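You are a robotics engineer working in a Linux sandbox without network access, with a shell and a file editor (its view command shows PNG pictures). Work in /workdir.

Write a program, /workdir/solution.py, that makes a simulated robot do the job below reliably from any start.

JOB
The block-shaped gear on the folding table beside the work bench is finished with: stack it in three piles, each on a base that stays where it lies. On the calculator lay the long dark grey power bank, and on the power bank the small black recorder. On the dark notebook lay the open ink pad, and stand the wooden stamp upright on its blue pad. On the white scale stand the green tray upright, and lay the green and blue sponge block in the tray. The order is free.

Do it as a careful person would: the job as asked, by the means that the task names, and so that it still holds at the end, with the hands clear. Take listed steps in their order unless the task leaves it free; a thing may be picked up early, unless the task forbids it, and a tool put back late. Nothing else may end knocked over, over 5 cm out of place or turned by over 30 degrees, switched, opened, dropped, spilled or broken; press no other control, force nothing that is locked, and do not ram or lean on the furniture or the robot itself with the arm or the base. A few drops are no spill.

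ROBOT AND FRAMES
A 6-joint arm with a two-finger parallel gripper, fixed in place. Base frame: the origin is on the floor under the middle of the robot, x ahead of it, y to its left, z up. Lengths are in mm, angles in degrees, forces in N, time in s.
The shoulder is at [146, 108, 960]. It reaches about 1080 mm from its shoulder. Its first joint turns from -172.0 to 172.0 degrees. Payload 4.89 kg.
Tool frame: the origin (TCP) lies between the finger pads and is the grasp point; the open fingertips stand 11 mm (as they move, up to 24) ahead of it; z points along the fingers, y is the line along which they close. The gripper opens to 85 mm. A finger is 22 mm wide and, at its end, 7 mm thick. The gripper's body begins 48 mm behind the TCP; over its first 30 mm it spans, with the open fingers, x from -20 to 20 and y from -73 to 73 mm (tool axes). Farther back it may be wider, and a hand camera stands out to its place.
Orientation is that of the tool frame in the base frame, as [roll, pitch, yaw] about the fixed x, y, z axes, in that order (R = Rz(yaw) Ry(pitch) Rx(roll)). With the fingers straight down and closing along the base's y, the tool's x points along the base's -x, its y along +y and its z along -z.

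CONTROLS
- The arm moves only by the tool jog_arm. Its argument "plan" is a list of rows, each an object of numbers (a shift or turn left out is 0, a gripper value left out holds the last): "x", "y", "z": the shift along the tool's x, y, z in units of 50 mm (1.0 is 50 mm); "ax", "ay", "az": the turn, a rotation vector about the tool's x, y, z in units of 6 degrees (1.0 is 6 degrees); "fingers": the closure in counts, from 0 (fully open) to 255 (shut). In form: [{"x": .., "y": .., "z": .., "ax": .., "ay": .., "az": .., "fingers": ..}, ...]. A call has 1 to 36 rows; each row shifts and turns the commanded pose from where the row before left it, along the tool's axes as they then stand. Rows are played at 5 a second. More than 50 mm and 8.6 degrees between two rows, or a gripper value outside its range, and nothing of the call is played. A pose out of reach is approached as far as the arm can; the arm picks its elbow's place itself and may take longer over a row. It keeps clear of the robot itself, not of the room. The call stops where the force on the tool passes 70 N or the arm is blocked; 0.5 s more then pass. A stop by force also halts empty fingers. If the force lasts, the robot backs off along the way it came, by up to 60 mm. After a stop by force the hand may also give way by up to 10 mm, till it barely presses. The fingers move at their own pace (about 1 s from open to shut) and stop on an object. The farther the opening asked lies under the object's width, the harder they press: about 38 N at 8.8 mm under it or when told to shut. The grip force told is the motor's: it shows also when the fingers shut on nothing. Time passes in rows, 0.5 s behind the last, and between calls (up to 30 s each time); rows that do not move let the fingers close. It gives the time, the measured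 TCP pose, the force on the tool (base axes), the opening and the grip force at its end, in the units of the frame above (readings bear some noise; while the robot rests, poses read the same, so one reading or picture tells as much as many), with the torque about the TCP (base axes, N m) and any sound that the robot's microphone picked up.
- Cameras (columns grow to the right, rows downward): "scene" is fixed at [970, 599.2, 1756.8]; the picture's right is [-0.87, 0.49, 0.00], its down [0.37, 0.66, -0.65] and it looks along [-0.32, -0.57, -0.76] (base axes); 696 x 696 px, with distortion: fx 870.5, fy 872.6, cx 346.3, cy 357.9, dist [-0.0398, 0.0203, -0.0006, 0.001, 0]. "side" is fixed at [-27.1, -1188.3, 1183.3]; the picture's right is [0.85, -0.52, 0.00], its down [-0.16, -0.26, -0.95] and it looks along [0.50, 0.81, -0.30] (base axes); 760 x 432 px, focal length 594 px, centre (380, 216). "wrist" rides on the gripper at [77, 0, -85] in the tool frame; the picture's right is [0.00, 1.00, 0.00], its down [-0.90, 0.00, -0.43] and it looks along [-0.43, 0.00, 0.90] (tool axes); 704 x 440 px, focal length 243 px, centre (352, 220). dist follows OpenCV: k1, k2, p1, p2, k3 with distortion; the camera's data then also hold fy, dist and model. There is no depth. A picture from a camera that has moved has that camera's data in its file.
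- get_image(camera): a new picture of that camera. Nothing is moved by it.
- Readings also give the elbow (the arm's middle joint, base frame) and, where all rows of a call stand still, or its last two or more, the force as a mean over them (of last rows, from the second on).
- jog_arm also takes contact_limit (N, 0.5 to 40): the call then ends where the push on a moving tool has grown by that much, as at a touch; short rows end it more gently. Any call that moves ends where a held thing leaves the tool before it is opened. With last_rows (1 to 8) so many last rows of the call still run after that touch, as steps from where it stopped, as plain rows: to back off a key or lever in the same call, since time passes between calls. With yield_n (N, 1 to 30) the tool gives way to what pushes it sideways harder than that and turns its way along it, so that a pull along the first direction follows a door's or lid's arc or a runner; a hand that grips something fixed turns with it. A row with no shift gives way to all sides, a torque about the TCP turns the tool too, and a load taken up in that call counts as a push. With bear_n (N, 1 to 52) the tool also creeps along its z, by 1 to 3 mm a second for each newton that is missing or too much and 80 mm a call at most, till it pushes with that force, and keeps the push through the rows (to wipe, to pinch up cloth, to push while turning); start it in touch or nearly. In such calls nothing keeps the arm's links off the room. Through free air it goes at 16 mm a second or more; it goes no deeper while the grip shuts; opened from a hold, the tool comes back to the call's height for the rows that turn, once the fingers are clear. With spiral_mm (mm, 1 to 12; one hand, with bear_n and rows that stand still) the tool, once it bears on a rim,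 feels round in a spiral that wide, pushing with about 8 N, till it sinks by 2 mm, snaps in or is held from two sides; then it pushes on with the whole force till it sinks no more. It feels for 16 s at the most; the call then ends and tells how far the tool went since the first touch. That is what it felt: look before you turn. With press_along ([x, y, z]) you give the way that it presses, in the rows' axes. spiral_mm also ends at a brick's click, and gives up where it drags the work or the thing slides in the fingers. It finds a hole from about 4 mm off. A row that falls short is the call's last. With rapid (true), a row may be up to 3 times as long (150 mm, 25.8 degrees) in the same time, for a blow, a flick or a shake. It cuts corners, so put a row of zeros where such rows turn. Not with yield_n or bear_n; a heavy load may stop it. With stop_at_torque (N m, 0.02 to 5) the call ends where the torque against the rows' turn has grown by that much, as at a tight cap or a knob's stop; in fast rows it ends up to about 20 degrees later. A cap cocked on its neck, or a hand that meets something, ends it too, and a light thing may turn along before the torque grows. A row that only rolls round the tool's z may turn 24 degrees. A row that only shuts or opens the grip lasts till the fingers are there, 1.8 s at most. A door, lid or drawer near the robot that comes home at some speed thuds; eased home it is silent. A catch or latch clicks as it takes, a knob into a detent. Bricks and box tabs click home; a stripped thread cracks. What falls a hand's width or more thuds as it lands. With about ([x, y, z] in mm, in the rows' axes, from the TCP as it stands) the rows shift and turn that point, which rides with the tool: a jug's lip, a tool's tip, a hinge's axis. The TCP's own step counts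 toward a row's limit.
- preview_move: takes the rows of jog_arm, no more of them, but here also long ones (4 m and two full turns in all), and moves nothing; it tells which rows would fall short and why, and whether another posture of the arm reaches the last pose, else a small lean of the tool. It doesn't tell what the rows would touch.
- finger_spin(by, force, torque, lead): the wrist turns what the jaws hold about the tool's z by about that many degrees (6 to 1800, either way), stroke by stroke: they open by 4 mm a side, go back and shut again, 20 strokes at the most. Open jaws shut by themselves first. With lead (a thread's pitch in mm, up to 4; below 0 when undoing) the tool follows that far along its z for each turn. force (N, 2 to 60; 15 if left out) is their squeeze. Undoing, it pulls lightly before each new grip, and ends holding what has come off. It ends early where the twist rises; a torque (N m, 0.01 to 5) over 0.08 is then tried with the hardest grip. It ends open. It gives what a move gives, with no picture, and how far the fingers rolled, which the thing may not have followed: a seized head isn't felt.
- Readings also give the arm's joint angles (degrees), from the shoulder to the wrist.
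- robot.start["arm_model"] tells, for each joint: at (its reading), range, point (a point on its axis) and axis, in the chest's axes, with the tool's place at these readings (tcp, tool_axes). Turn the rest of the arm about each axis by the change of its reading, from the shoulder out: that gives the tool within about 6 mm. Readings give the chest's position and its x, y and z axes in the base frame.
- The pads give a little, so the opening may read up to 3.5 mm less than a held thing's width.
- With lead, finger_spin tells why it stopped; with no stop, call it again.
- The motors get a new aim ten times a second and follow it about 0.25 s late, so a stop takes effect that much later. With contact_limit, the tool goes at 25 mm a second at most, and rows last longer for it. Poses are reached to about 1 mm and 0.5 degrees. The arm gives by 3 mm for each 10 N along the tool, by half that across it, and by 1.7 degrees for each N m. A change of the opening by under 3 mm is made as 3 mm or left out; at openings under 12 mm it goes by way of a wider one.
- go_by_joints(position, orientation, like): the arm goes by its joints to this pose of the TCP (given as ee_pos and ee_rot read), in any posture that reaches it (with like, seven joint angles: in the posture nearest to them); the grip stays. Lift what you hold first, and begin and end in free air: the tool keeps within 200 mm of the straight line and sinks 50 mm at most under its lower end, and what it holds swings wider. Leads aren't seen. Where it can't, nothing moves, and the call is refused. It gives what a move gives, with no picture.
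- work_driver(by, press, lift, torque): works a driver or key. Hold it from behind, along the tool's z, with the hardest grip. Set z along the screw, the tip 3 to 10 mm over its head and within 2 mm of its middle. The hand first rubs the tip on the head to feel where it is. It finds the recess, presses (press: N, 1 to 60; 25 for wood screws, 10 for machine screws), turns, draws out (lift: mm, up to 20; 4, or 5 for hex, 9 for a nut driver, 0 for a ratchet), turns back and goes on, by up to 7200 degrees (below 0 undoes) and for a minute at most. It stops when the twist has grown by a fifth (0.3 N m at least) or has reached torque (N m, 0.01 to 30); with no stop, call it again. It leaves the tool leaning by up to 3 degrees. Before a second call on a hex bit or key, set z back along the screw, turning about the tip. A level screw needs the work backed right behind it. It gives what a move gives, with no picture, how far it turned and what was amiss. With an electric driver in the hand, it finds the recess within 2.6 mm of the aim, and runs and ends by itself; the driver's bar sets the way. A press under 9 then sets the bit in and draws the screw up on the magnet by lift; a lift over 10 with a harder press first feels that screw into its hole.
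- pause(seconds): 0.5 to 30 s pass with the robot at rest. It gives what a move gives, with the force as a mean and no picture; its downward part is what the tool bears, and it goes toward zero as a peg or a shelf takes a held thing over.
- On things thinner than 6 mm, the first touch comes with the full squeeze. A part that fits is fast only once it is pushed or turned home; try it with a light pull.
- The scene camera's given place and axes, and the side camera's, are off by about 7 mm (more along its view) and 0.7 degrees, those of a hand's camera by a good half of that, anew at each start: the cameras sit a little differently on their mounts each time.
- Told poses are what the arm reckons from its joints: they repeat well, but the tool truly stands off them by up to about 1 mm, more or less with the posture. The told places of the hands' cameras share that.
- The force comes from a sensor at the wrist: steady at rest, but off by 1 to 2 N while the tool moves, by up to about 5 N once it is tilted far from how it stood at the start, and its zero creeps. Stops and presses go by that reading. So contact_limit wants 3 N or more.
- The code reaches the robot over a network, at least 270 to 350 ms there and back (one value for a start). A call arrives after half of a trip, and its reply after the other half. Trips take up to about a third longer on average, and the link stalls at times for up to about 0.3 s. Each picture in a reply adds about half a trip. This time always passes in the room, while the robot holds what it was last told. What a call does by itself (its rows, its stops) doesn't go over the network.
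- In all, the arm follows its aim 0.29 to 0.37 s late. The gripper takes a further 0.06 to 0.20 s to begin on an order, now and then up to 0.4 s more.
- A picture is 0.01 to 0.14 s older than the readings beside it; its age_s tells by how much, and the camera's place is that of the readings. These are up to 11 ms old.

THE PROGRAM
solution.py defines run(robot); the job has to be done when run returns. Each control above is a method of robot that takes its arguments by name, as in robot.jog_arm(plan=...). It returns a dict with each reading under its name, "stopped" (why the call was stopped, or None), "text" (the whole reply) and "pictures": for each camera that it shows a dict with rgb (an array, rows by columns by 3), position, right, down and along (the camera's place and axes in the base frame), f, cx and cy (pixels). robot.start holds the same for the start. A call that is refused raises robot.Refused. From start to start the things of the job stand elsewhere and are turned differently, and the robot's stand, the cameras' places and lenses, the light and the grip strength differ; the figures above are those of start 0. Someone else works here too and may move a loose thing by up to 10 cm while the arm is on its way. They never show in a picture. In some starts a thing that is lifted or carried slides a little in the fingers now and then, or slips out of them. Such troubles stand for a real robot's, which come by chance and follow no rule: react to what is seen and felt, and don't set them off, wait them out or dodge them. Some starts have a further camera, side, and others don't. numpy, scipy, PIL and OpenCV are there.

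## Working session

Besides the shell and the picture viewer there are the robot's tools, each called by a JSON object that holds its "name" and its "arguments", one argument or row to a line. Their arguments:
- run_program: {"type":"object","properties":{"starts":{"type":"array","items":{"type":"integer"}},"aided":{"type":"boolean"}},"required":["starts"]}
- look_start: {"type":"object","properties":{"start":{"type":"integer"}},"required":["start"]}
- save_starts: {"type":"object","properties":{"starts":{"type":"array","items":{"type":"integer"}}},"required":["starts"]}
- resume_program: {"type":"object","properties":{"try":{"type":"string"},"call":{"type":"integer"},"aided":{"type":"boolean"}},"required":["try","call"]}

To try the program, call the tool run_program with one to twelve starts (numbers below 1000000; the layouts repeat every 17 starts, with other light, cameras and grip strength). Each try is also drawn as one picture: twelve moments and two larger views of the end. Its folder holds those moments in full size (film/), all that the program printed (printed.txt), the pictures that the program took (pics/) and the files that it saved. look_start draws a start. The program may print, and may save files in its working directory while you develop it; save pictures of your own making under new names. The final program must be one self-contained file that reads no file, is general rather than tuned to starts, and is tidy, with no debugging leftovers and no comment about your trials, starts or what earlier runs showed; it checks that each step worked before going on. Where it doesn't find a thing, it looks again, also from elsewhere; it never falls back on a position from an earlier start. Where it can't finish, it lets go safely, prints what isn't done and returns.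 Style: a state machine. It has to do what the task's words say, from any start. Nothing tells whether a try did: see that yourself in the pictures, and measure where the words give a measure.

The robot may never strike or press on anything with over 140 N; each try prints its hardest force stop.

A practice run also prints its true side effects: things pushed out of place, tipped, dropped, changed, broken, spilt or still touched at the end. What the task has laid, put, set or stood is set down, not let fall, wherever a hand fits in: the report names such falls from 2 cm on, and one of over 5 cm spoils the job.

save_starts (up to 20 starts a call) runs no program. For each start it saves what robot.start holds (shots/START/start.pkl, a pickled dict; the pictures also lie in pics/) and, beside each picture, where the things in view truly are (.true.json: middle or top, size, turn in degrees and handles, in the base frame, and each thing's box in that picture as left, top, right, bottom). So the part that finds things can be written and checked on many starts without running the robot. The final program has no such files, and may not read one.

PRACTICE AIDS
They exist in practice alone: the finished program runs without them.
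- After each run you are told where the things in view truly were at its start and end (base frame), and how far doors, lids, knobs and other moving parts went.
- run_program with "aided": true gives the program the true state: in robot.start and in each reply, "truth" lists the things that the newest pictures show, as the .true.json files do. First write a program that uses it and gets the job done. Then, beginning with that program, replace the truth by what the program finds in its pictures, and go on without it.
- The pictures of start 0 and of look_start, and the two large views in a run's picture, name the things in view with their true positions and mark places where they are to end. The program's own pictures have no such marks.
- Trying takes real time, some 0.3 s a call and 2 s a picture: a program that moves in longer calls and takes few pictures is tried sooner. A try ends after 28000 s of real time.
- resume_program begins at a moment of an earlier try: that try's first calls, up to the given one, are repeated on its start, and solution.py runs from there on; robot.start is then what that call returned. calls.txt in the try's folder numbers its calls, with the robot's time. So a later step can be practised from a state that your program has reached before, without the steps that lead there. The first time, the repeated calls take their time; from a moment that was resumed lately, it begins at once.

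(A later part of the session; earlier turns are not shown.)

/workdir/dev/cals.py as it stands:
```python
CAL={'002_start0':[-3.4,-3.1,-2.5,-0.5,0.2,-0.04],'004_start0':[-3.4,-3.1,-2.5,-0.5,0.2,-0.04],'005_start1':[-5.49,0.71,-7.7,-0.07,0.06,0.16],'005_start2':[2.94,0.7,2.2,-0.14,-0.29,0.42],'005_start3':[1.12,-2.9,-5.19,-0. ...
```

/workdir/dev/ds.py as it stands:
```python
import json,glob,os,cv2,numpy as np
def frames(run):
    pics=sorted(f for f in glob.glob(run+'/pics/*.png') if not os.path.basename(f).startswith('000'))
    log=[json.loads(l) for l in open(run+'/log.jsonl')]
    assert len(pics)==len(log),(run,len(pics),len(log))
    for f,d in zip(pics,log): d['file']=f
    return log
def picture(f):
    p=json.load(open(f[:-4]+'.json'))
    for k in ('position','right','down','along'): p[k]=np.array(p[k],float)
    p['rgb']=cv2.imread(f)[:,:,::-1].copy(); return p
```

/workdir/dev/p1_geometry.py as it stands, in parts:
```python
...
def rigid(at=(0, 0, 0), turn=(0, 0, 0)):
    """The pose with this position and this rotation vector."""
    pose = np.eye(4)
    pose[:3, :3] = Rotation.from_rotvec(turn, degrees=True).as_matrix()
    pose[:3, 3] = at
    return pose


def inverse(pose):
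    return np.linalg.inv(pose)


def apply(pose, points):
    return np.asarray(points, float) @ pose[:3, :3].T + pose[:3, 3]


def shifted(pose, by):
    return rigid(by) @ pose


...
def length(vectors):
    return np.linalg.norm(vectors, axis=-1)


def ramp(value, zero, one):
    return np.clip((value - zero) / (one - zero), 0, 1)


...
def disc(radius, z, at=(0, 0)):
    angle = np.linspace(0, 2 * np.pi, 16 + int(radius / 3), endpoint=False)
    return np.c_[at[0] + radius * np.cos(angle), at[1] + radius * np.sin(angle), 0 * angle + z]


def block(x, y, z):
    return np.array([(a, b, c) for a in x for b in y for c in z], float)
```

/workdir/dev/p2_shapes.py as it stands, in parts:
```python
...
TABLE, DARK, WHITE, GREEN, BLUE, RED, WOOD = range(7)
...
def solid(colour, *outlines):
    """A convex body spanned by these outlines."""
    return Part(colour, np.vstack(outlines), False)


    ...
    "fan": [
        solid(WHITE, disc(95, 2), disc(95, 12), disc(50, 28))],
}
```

View /tmp/v/a.png

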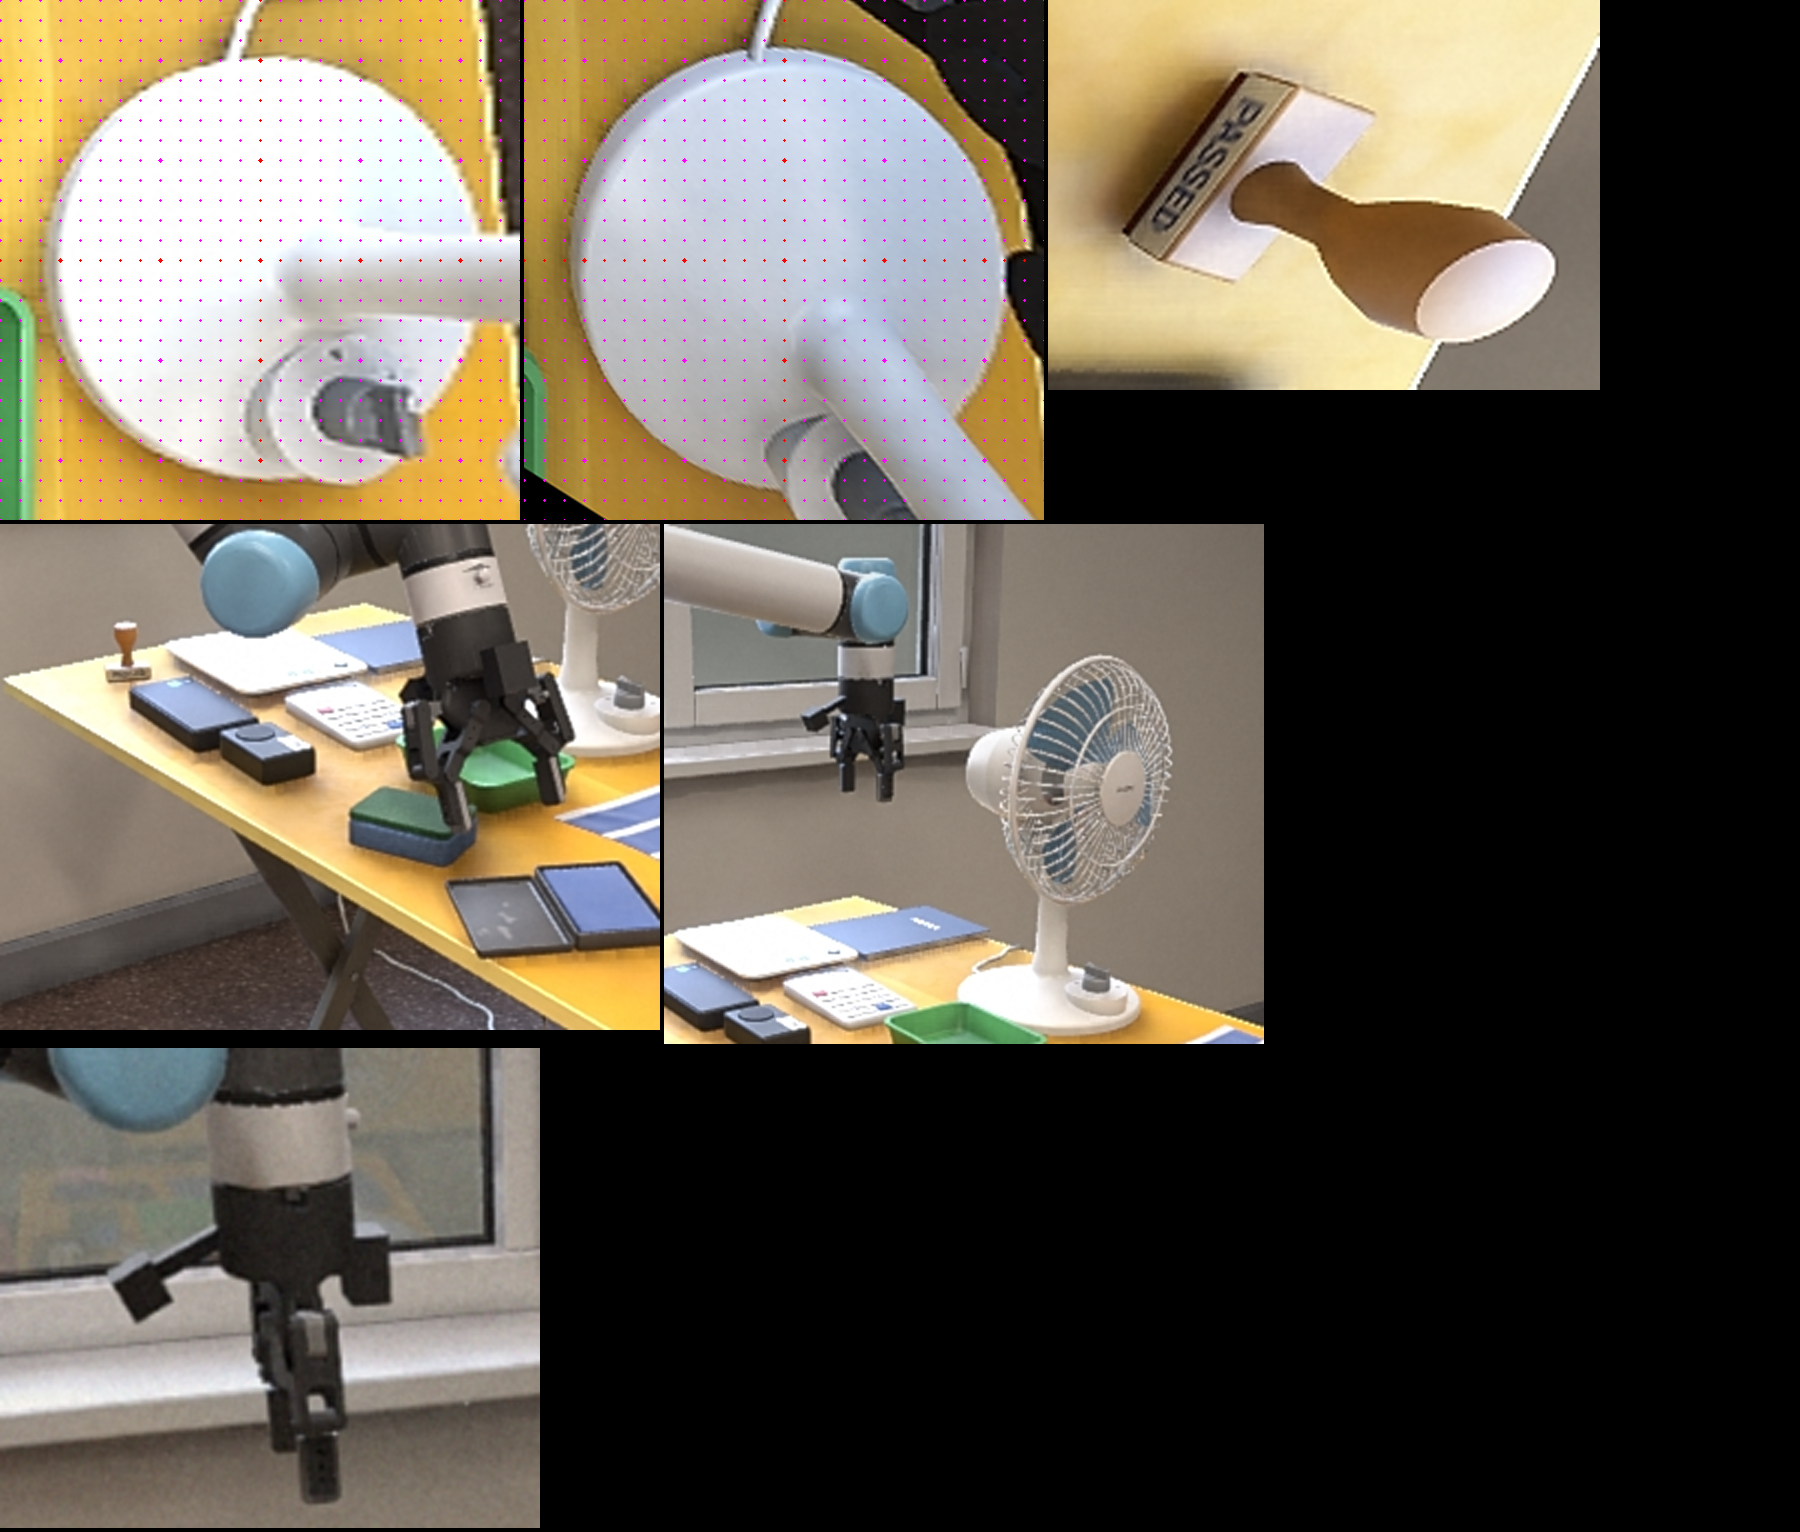

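```bash
cd /workdir; sed -i 's/solid(WHITE, disc(95, 2), disc(95, 12), disc(50, 28))/solid(WHITE, disc(107, 2), disc(107, 10), disc(50, 30))/' dev/p2_shapes.py
cat > dev/p3_vision.py <<'E'

# ---------------------------------------------------------------- pictures

def tip_reach(opening):
    """How far the fingertips stand ahead of the TCP at this opening."""
    return np.sqrt(57.15 ** 2 - (opening / 2 - 5.3) ** 2) - 32.4


def finger_shapes(opening):
    """The two fingers in the tool frame, from the tips up to their joints."""
    inner, tip = opening / 2, tip_reach(opening)
    return [solid(DARK, block((-11, 11), (side * inner, side * (inner + 7)), [tip]),
                  block((-11, 11), (side * inner, side * (inner + 13)), [tip - 16, tip - 37]))
            for side in (-1, 1)]


def linkage_shapes(opening):
    """The rest of the hand, as far as its camera sees it."""
    inner, tip = opening / 2, tip_reach(opening)
    links = [solid(DARK, block((-20, 20), (side * (inner - 3), side * (inner + 29)), [tip - 36]),
                   block((-20, 20), (side * 5, side * 66), [-70])) for side in (-1, 1)]
    return links + [solid(DARK, block((-16, 16), (-22, 22), [-66]), disc(38, -84))]


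def classify(rgb):
    """How well each pixel fits each colour, from 0 to 1, in the order of the colours."""
    smooth = cv2.GaussianBlur(rgb.astype(np.float32) / 255, (0, 0), 0.8)
    hue, sat, val = cv2.split(cv2.cvtColor(smooth, cv2.COLOR_RGB2HSV))
    hue = np.where(hue > 320, hue - 360, hue)

    def band(a, b, c, d):
        return np.minimum(ramp(hue, a, b), ramp(hue, d, c))

    yellow = band(30, 36, 58, 68) * ramp(sat, 0.28, 0.42) * ramp(val, 0.2, 0.35)
    green = band(70, 95, 165, 180) * ramp(sat, 0.12, 0.25) * ramp(val, 0.08, 0.16)
    blue = band(195, 208, 235, 250) * ramp(sat, 0.3, 0.45) * ramp(val, 0.2, 0.35)
    red = band(-30, -15, 8, 18) * ramp(sat, 0.2, 0.35) * ramp(val, 0.35, 0.5)
    white = ramp(sat, 0.38, 0.26) * ramp(val, 0.5, 0.75) * (1 - green)
    dark = ramp(sat * val, 0.28, 0.16) * ramp(val, 0.9, 0.6) * (1 - green) * (1 - blue)

    def table_mean(channel):
        weight = cv2.blur(yellow * ramp(sat, 0.4, 0.55), (101, 101)) + 1e-3
        total = cv2.blur(yellow * ramp(sat, 0.4, 0.55) * channel, (101, 101))
        return (total + 1e-3 * np.average(channel, weights=yellow + 1e-6)) / weight

    redder = ramp(table_mean(hue) - hue, 3, 9)
    paler = ramp(sat / (table_mean(sat) + 1e-3), 0.85, 0.65)
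    wood = (np.maximum(redder, paler * ramp(table_mean(hue) - hue, -2, 4)) * band(0, 14, 46, 55)
            * ramp(sat, 0.08, 0.2) * ramp(val, 0.3, 0.45))
    return np.stack([yellow * (1 - wood), dark, white, green, blue, red, wood]).astype(np.float32)


def sample(image, pixels):
    """The image's values at these pixels, an array of rows by columns by 2."""
    return cv2.remap(image, pixels.astype(np.float32), None, cv2.INTER_LINEAR)


class View:
    """A picture with its camera's pose and the colours of its pixels."""

    def __init__(self, picture, tool=None, opening=None, mount=np.eye(4)):
        told = np.eye(4)
        axes = np.stack([picture[name] for name in ("right", "down", "along")], 1)
        told[:3, :3] = Rotation.from_matrix(axes).as_matrix()
        told[:3, 3] = picture["position"]
        self.told, self.tool, self.opening = told, tool, opening
        self.rgb = np.asarray(picture["rgb"])
        self.focus = np.array([picture["f"], picture.get("fy", picture["f"])])
        self.middle = np.array([picture["cx"], picture["cy"]]) - 0.5
        self.colours = classify(self.rgb)
        lab = cv2.cvtColor(self.rgb.astype(np.float32) / 255, cv2.COLOR_RGB2Lab)
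        self.lab = cv2.GaussianBlur(lab, (0, 0), 0.7)
        self.set_mount(mount)

    def set_mount(self, mount):
        """Corrects the camera's told pose and masks what the hand hides."""
        self.camera = self.told @ mount
        self.to_camera = inverse(self.camera)
        self.eye = self.camera[:3, 3]
        self.clear = np.zeros(self.rgb.shape[:2], np.uint8)
        self.clear[2:-2, 2:-2] = 1
        if self.tool is not None:
            hand = finger_shapes(self.opening) + linkage_shapes(self.opening)
            self.cover(self.clear, hand, self.tool)

    def project(self, points):
        local = apply(self.to_camera, points)
        return local[..., :2] / np.maximum(local[..., 2:], 5) * self.focus + self.middle

    def polygon(self, points):
        pixels = np.clip(self.project(points), -8000, 8000)
        return cv2.convexHull(np.round(pixels).astype(np.int32))

    def cover(self, mask, parts, pose):
        """Clears the pixels of the mask that show these parts, and a rim round them."""
        for part in parts:
            polygon = self.polygon(apply(pose, part.points))
            cv2.fillConvexPoly(mask, polygon, 0)
            cv2.polylines(mask, [polygon], True, 0, 5)

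    def without(self, things):
        """The mask of the pixels that neither the hand nor these things hide."""
        mask = self.clear.copy()
        for thing in things:
            self.cover(mask, thing.parts, thing.pose)
        return mask

    def rim(self, parts, pose, spacing=4.0):
        """Points on the outlines of the parts: (points, pixels, normals, colours, of marks)."""
        from_above = (self.eye - pose[:3, 3]) @ pose[:3, 2] > 40
        shown = [part for part in parts if from_above or not part.is_mark]
        corners = [apply(pose, part.points) for part in shown]
        bodies = np.zeros((len(shown), *self.clear.shape), bool)
        pieces = []
        for number, (part, points) in enumerate(zip(shown, corners)):
            pixels = self.project(points)
            hull = cv2.convexHull(pixels.astype(np.float32), returnPoints=False)[:, 0]
            following = np.roll(hull, -1)
            sides = pixels[following] - pixels[hull]
            spans = length(sides) + 1e-6
            ends = np.cumsum(spans)
            along = np.linspace(0, ends[-1], int(np.clip(ends[-1] / spacing, 8, 160)), False)
            side = np.searchsorted(ends, along, "right")
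            share = (1 - (ends[side] - along) / spans[side])[:, None]
            on_rim = points[hull[side]] * (1 - share) + points[following[side]] * share
            normals = sides[side][:, ::-1] * [1, -1] / spans[side][:, None]
            pieces.append([on_rim, self.project(on_rim), normals, pixels[hull]])
        kept = []
        for part, (points, pixels, normals, own) in zip(shown, pieces):
            free = np.ones(len(points), bool)
            for other, (*_, hull) in zip(shown, pieces):
                if hull is not own and not (part.is_mark or other.is_mark):
                    free &= ~inside(hull, pixels + 1.5 * normals)
            count = free.sum()
            kept.append((points[free], pixels[free], normals[free],
                         np.full(count, part.colour), np.full(count, part.is_mark)))
        return [np.concatenate(column) for column in zip(*kept)]

    def edges(self, pixels, normals, colours, span):
        """The best edge within span pixels along each normal: (offset, strength)."""
        steps = np.arange(-span - 3.0, span + 3.5, 0.5)
        lines = pixels[:, None] + steps[:, None] * normals[:, None]
        lab = sample(self.lab, lines)
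        fits = np.zeros(lines.shape[:2], np.float32)
        for colour in np.unique(colours):
            fits[colours == colour] = sample(self.colours[colour], lines[colours == colour])
        contrast = length(lab[:, 7:-3] - lab[:, 3:-7])
        inner, outer = fits[:, :-10], fits[:, 10:]
        peak = np.zeros(contrast.shape, bool)
        peak[:, 1:-1] = ((contrast[:, 1:-1] >= contrast[:, :-2])
                         & (contrast[:, 1:-1] > contrast[:, 2:]))
        strength = peak * contrast / (contrast + 8) * (0.3 + 0.7 * inner) * (1 - 0.6 * outer)
        offsets = steps[5:-5]
        best = np.argmax(strength * np.exp(-0.5 * (offsets / span) ** 2), 1)
        best, rows = np.clip(best, 1, len(offsets) - 2), np.arange(len(best))
        before, at, after = (contrast[rows, best + k] for k in (-1, 0, 1))
        between = np.clip((after - before) / (2 * (2 * at - before - after) + 1e-6), -1, 1)
        return offsets[best] + between / 2, strength[rows, best]


def inside(polygon, points):
    """Which points lie within this convex, counter-clockwise polygon."""
    sides = np.roll(polygon, -1, 0) - polygon
    away = points[..., None, :] - polygon
    return (sides[:, 0] * away[..., 1] - sides[:, 1] * away[..., 0] >= 0).all(-1)


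def shows(mask, pixels):
    """Which of these pixels the mask leaves free."""
    column, row = np.round(np.clip(pixels, 0, np.array(mask.shape[::-1]) - 1)).astype(int).T
    return mask[row, column] > 0


# ---------------------------------------------------------------- fitting shapes

FLAT = np.array([50, 50, 1e-3, 1e-3, 1e-3, 30])
LOOSE = np.array([50, 50, 15, 15, 15, 30])


def fit(parts, pose, sights, freedom, spans=(10, 6, 4, 3, 2, 2)):
    """Moves the pose till the outlines lie on the edges in all sights, (view, mask) pairs.

    freedom tells how far it may shift along and turn about each of the base's axes.
    """
    moved = np.zeros(6)
    for span in spans:
        normal, pull = np.diag(freedom ** -2.0), -moved * freedom ** -2.0
        for view, mask in sights:
            points, pixels, normals, colours, _ = view.rim(parts, pose)
            seen = shows(mask, pixels)
            if seen.sum() < 6:
                continue
            points, pixels, normals = points[seen], pixels[seen], normals[seen]
            offsets, strength = view.edges(pixels, normals, colours[seen], span)
            slopes = np.stack([((view.project(points + step) - pixels) * normals).sum(1)
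                               for step in np.eye(3)], 1)
            slopes = np.c_[slopes, np.radians(np.cross(points - pose[:3, 3], slopes))]
            left = offsets
            for _ in range(3):
                weights = strength / (1 + (left / (0.15 * span + 0.4)) ** 2)
                left = offsets - slopes @ np.linalg.solve(
                    normal + slopes.T * weights @ slopes, pull + slopes.T * weights @ offsets)
            normal, pull = normal + slopes.T * weights @ slopes, pull + slopes.T * weights @ offsets
        step = np.linalg.solve(normal, pull)
        pose = rigid(pose[:3, 3] + step[:3], step[3:]) @ shifted(pose, -pose[:3, 3])
        moved += step
    return pose

E
cat > dev/build.sh <<'E'
#!/bin/bash
cd /workdir; cat dev/p[0-9]_*.py > dev/sol.py
E
chmod +x dev/build.sh; dev/build.sh
cat > dev/tv.py <<'E'
import sys; sys.path.insert(0,'/workdir/dev')
from ds import *
from cals import CAL
import sol
from sol import *
NAMES={'calculator':'calculator','notebook':'notebook','power bank':'power bank','recorder':'small recorder','ink pad':'ink pad','stamp':'rubber stamp','tray':'green parts tray','sponge':'sponge','scale':'kitchen scale pan_top'}
def tool_of(d):
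    T=np.eye(4); T[:3,:3]=Rotation.from_euler('xyz',d['rot'],degrees=True).as_matrix(); T[:3,3]=d['pos']; return T
MOUNT0=None
def view_of(d,cal=None):
    p=picture(d['file']); m=np.eye(4) if cal is None else (cal if np.ndim(cal)==2 else rigid(cal[:3],cal[3:]))
    return View(p,tool_of(d),d['width'],m)
def true_poses(truth):
    T={t['name']+('_top' if 'top' in t else ''):t for t in truth}; out={}
    for n,k in NAMES.items():
        if k not in T: continue
        t=T[k]
        if n=='scale': P=rigid([*t['top'][:2],700],[0,0,t['yaw']])@rigid([0,-18,0]); tilt=0
        elif n=='sponge':
            c=np.array(t['corners'])[:,:2]; e=max([c[1]-c[0],c[2]-c[1]],key=np.linalg.norm)
            P=rigid([*t['centre'][:2],t['centre'][2]-16],[0,0,np.degrees(np.arctan2(e[1],e[0]))-90]); tilt=0 if t['top_z']-t['centre'][2]<18 else 9
        else:
            P=rigid([*t['centre'][:2],t['foot_top_z'][0] if t['tilt']==0 else t['centre'][2]-t['size'][2]/2],[0,0,t['yaw']]); tilt=t['tilt']
        out[n]=(P,tilt)
    return out
def draw(im,v,parts,pose,col=(0,0,255),s=1):
    pts,pix,nor,c,m=v.rim(parts,pose,3)
    for p in pix:
        if np.abs(p).max()<3000: cv2.circle(im,tuple(np.round((p+.5)*s-.5).astype(int).tolist()),0 if s<2 else 1,col,-1)
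def big(v,s): return cv2.resize(v.rgb[:,:,::-1],None,fx=s,fy=s,interpolation=cv2.INTER_CUBIC)
E
cat > /tmp/t1.py <<'E'
import sys; sys.path.insert(0,'/workdir/dev')
from tv import *
F=frames('runs/005_start1'); cal=CAL['005_start1']; ims=[]
for tag in ('hover green parts tray','near green parts tray','lifted green parts tray'):
    d=[d for d in F if d['tag']==tag][0]; v=view_of(d,cal); s=2; im=big(v,s)
    draw(im,v,finger_shapes(d['width']),v.tool,(0,0,255),s); draw(im,v,linkage_shapes(d['width']),v.tool,(0,255,0),s)
    ims.append((255*(im[440:]/255)**.6).astype(np.uint8))
cv2.imwrite('/tmp/v/a.png',np.vstack(ims))
E
python3 /tmp/t1.py
```

```text
(no output)
```

View /tmp/v/a.png

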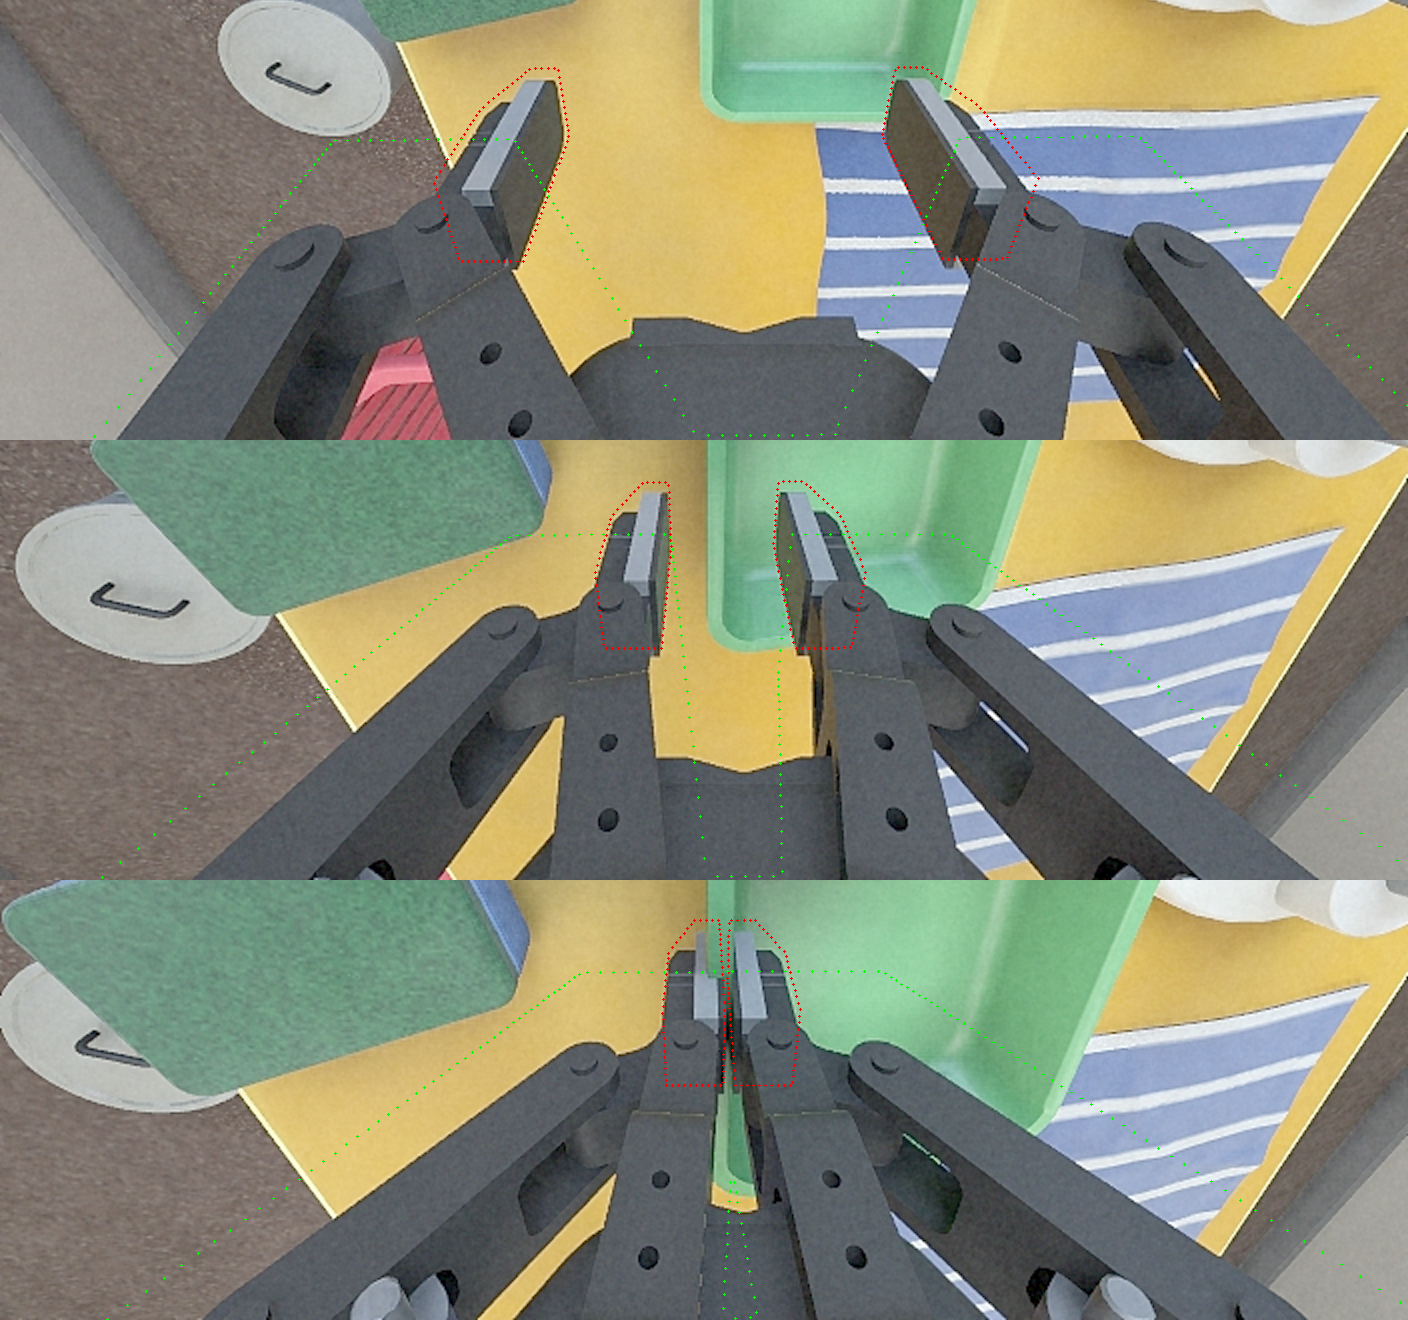

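```bash
cd /workdir && ls -la . dev runs && cat dev/build.sh && cat dev/p1_geometry.py dev/p2_shapes.py
```

```text
.:
total 40
drwxr-xr-x  7 agent agent 4096 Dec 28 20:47 .
drwxr-xr-x 22 root  root  4096 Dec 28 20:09 ..
drwxr-xr-x  2 agent agent 4096 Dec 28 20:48 dev
drwxr-xr-x  2 agent agent 4096 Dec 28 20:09 pics
drwxr-xr-x 11 agent agent 4096 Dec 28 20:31 runs
drwxr-xr-x 19 agent agent 4096 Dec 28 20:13 shots
-rw-r--r--  1 agent agent 8057 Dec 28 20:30 solution.py
drwxr-xr-x  3 agent agent 4096 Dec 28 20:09 start0

dev:
total 96
drwxr-xr-x 2 agent agent  4096 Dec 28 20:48 .
drwxr-xr-x 7 agent agent  4096 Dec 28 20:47 ..
-rw-r--r-- 1 agent agent  6709 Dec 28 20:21 aided1.py
-rw-r--r-- 1 agent agent  8057 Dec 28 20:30 aided2.py
-rw-r--r-- 1 agent agent  1898 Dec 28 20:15 base.py
-rwxr-xr-x 1 agent agent    58 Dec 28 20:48 build.sh
-rw-r--r-- 1 agent agent   381 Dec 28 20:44 cals.py
-rw-r--r-- 1 agent agent  2352 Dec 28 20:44 col.py
-rw-r--r-- 1 agent agent   508 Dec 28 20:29 ds.py
-rw-r--r-- 1 agent agent   613 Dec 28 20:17 m.py
-rw-r--r-- 1 agent agent  2286 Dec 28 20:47 p1_geometry.py
-rw-r--r-- 1 agent agent  2340 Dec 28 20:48 p2_shapes.py
-rw-r--r-- 1 agent agent 10270 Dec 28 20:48 p3_vision.py
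-rw-r--r-- 1 agent agent  1496 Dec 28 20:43 rect.py
-rw-r--r-- 1 agent agent  2209 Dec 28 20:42 selfcal.py
-rw-r--r-- 1 agent agent 14896 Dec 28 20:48 sol.py
-rw-r--r-- 1 agent agent  1708 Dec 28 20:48 tv.py

runs:
total 44
drwxr-xr-x 11 agent agent 4096 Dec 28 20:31 .
drwxr-xr-x  7 agent agent 4096 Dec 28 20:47 ..
drwxr-xr-x  4 agent agent 4096 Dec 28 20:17 002_start0
drwxr-xr-x  4 agent agent 4096 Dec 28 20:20 003_start0
drwxr-xr-x  4 agent agent 4096 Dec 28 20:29 004_start0
drwxr-xr-x  4 agent agent 4096 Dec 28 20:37 005_start1
drwxr-xr-x  4 agent agent 4096 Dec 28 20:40 005_start2
drwxr-xr-x  4 agent agent 4096 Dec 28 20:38 005_start3
drwxr-xr-x  4 agent agent 4096 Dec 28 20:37 005_start4
drwxr-xr-x  4 agent agent 4096 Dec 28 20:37 005_start5
drwxr-xr-x  4 agent agent 4096 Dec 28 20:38 005_start6
#!/bin/bash
cd /workdir; cat dev/p[0-9]_*.py > dev/sol.py
"""Stacks six things on three bases: calculator, notebook and scale.

The hand camera is calibrated on the fingers, and the things are found by fitting
their shapes to its pictures. Lengths are in mm, angles in degrees, forces in N.
A pose is a 4 x 4 matrix; a thing's origin is the middle of its underside.
"""
from collections import namedtuple
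from dataclasses import dataclass, field

import cv2
import numpy as np
from scipy.optimize import linprog
from scipy.sparse import coo_matrix
from scipy.sparse.csgraph import dijkstra
from scipy.spatial.transform import Rotation


# ---------------------------------------------------------------- geometry

def rigid(at=(0, 0, 0), turn=(0, 0, 0)):
    """The pose with this position and this rotation vector."""
    pose = np.eye(4)
    pose[:3, :3] = Rotation.from_rotvec(turn, degrees=True).as_matrix()
    pose[:3, 3] = at
    return pose


def inverse(pose):
    return np.linalg.inv(pose)


def apply(pose, points):
    return np.asarray(points, float) @ pose[:3, :3].T + pose[:3, 3]


def shifted(pose, by):
    return rigid(by) @ pose


def turn_of(pose):
    return Rotation.from_matrix(pose[:3, :3]).as_rotvec(degrees=True)


def tilt_of(pose):
    return np.degrees(np.arccos(np.clip(pose[2, 2], -1, 1)))


def wrap(angle):
    return (angle + 180) % 360 - 180


def length(vectors):
    return np.linalg.norm(vectors, axis=-1)


def ramp(value, zero, one):
    return np.clip((value - zero) / (one - zero), 0, 1)


def outline(half_x, half_y, radius, z, at=(0, 0), slope=0.0):
    """Points round a rectangle with rounded corners, at height z."""
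    steps = 7 if radius > 8 else 4
    angle = np.radians(np.arange(4)[:, None] * 90 + np.linspace(0, 90, steps))
    corner = np.array([[1, 1], [-1, 1], [-1, -1], [1, -1]]) * [half_x - radius, half_y - radius]
    arcs = corner[:, None] + radius * np.stack([np.cos(angle), np.sin(angle)], -1)
    flat = arcs.reshape(-1, 2) + at
    return np.c_[flat, z + slope * flat[:, 1]]


def disc(radius, z, at=(0, 0)):
    angle = np.linspace(0, 2 * np.pi, 16 + int(radius / 3), endpoint=False)
    return np.c_[at[0] + radius * np.cos(angle), at[1] + radius * np.sin(angle), 0 * angle + z]


def block(x, y, z):
    return np.array([(a, b, c) for a in x for b in y for c in z], float)


# ---------------------------------------------------------------- the things

TABLE, DARK, WHITE, GREEN, BLUE, RED, WOOD = range(7)

Part = namedtuple("Part", "colour points is_mark")


def solid(colour, *outlines):
    """A convex body spanned by these outlines."""
    return Part(colour, np.vstack(outlines), False)


def mark(colour, points):
    """A flat patch of another colour on a thing's top."""
    return Part(colour, points, True)


WEDGE = 0.054

SHAPES = {
    "calculator": [
        solid(WHITE, outline(50, 72.5, 10, 1), outline(50, 72.5, 10, 13, slope=WEDGE),
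              outline(48, 70.5, 9, 15.7, slope=WEDGE)),
        mark(RED, outline(7.5, 5.5, 1, 18.5, (-32, 12), WEDGE)),
        mark(BLUE, outline(7.5, 5.5, 1, 18.5, (11, -55.5), WEDGE)),
        mark(DARK, outline(17, 3.7, 1, 15.7, (22, 62.5), WEDGE))],
    "notebook": [
        solid(DARK, outline(74, 105, 4, 0, (2, 0)), outline(74, 105, 4, 12, (2, 0)))],
    "scale": [
        solid(WHITE, outline(82, 107, 20, 3), outline(85, 110, 20, 14), outline(84, 109, 20, 18)),
        mark(DARK, disc(9, 19, (55, -85.5)))],
    "power bank": [
        solid(DARK, outline(36, 79.5, 5, 0), outline(39, 82.5, 8, 5), outline(39, 82.5, 8, 23),
              outline(35, 78.5, 4, 28)),
        mark(WHITE, outline(6, 7, 1, 28, (7.7, 59.5)))],
    "recorder": [
        solid(DARK, outline(28, 43, 4, 0), outline(30, 45, 6, 3), outline(30, 45, 6, 26),
              outline(27, 42, 3, 30)),
        mark(WHITE, outline(9.2, 17.2, 1, 30, (15.7, -23.2)))],
    "ink pad": [
        solid(DARK, outline(54.5, 35.5, 3, 0, (0, 37)), outline(54.5, 35.5, 3, 7, (0, 37))),
        solid(DARK, outline(55, 36, 3, 0, (0, -36)), outline(55, 36, 3, 15, (0, -36))),
        mark(BLUE, outline(49, 30, 1, 14, (0, -36)))],
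    "stamp": [
        solid(WOOD, outline(26, 14, 1, 2), outline(26, 14, 1, 21)),
        solid(WOOD, disc(7, 21), disc(7, 40)),
        solid(WOOD, disc(7, 40), disc(13.5, 56), disc(14, 62), disc(11.5, 69))],
    "tray": [
        solid(GREEN, outline(62, 47, 14, 0), outline(73, 58, 22, 33), outline(73, 58, 22, 35))],
    "sponge": [
        solid(BLUE, outline(30, 45, 9, 1), outline(30, 45, 9, 24)),
        solid(GREEN, outline(30, 45, 9, 24), outline(30, 45, 9, 32))],
    "fan": [
        solid(WHITE, disc(107, 2), disc(107, 10), disc(50, 30))],
}
```

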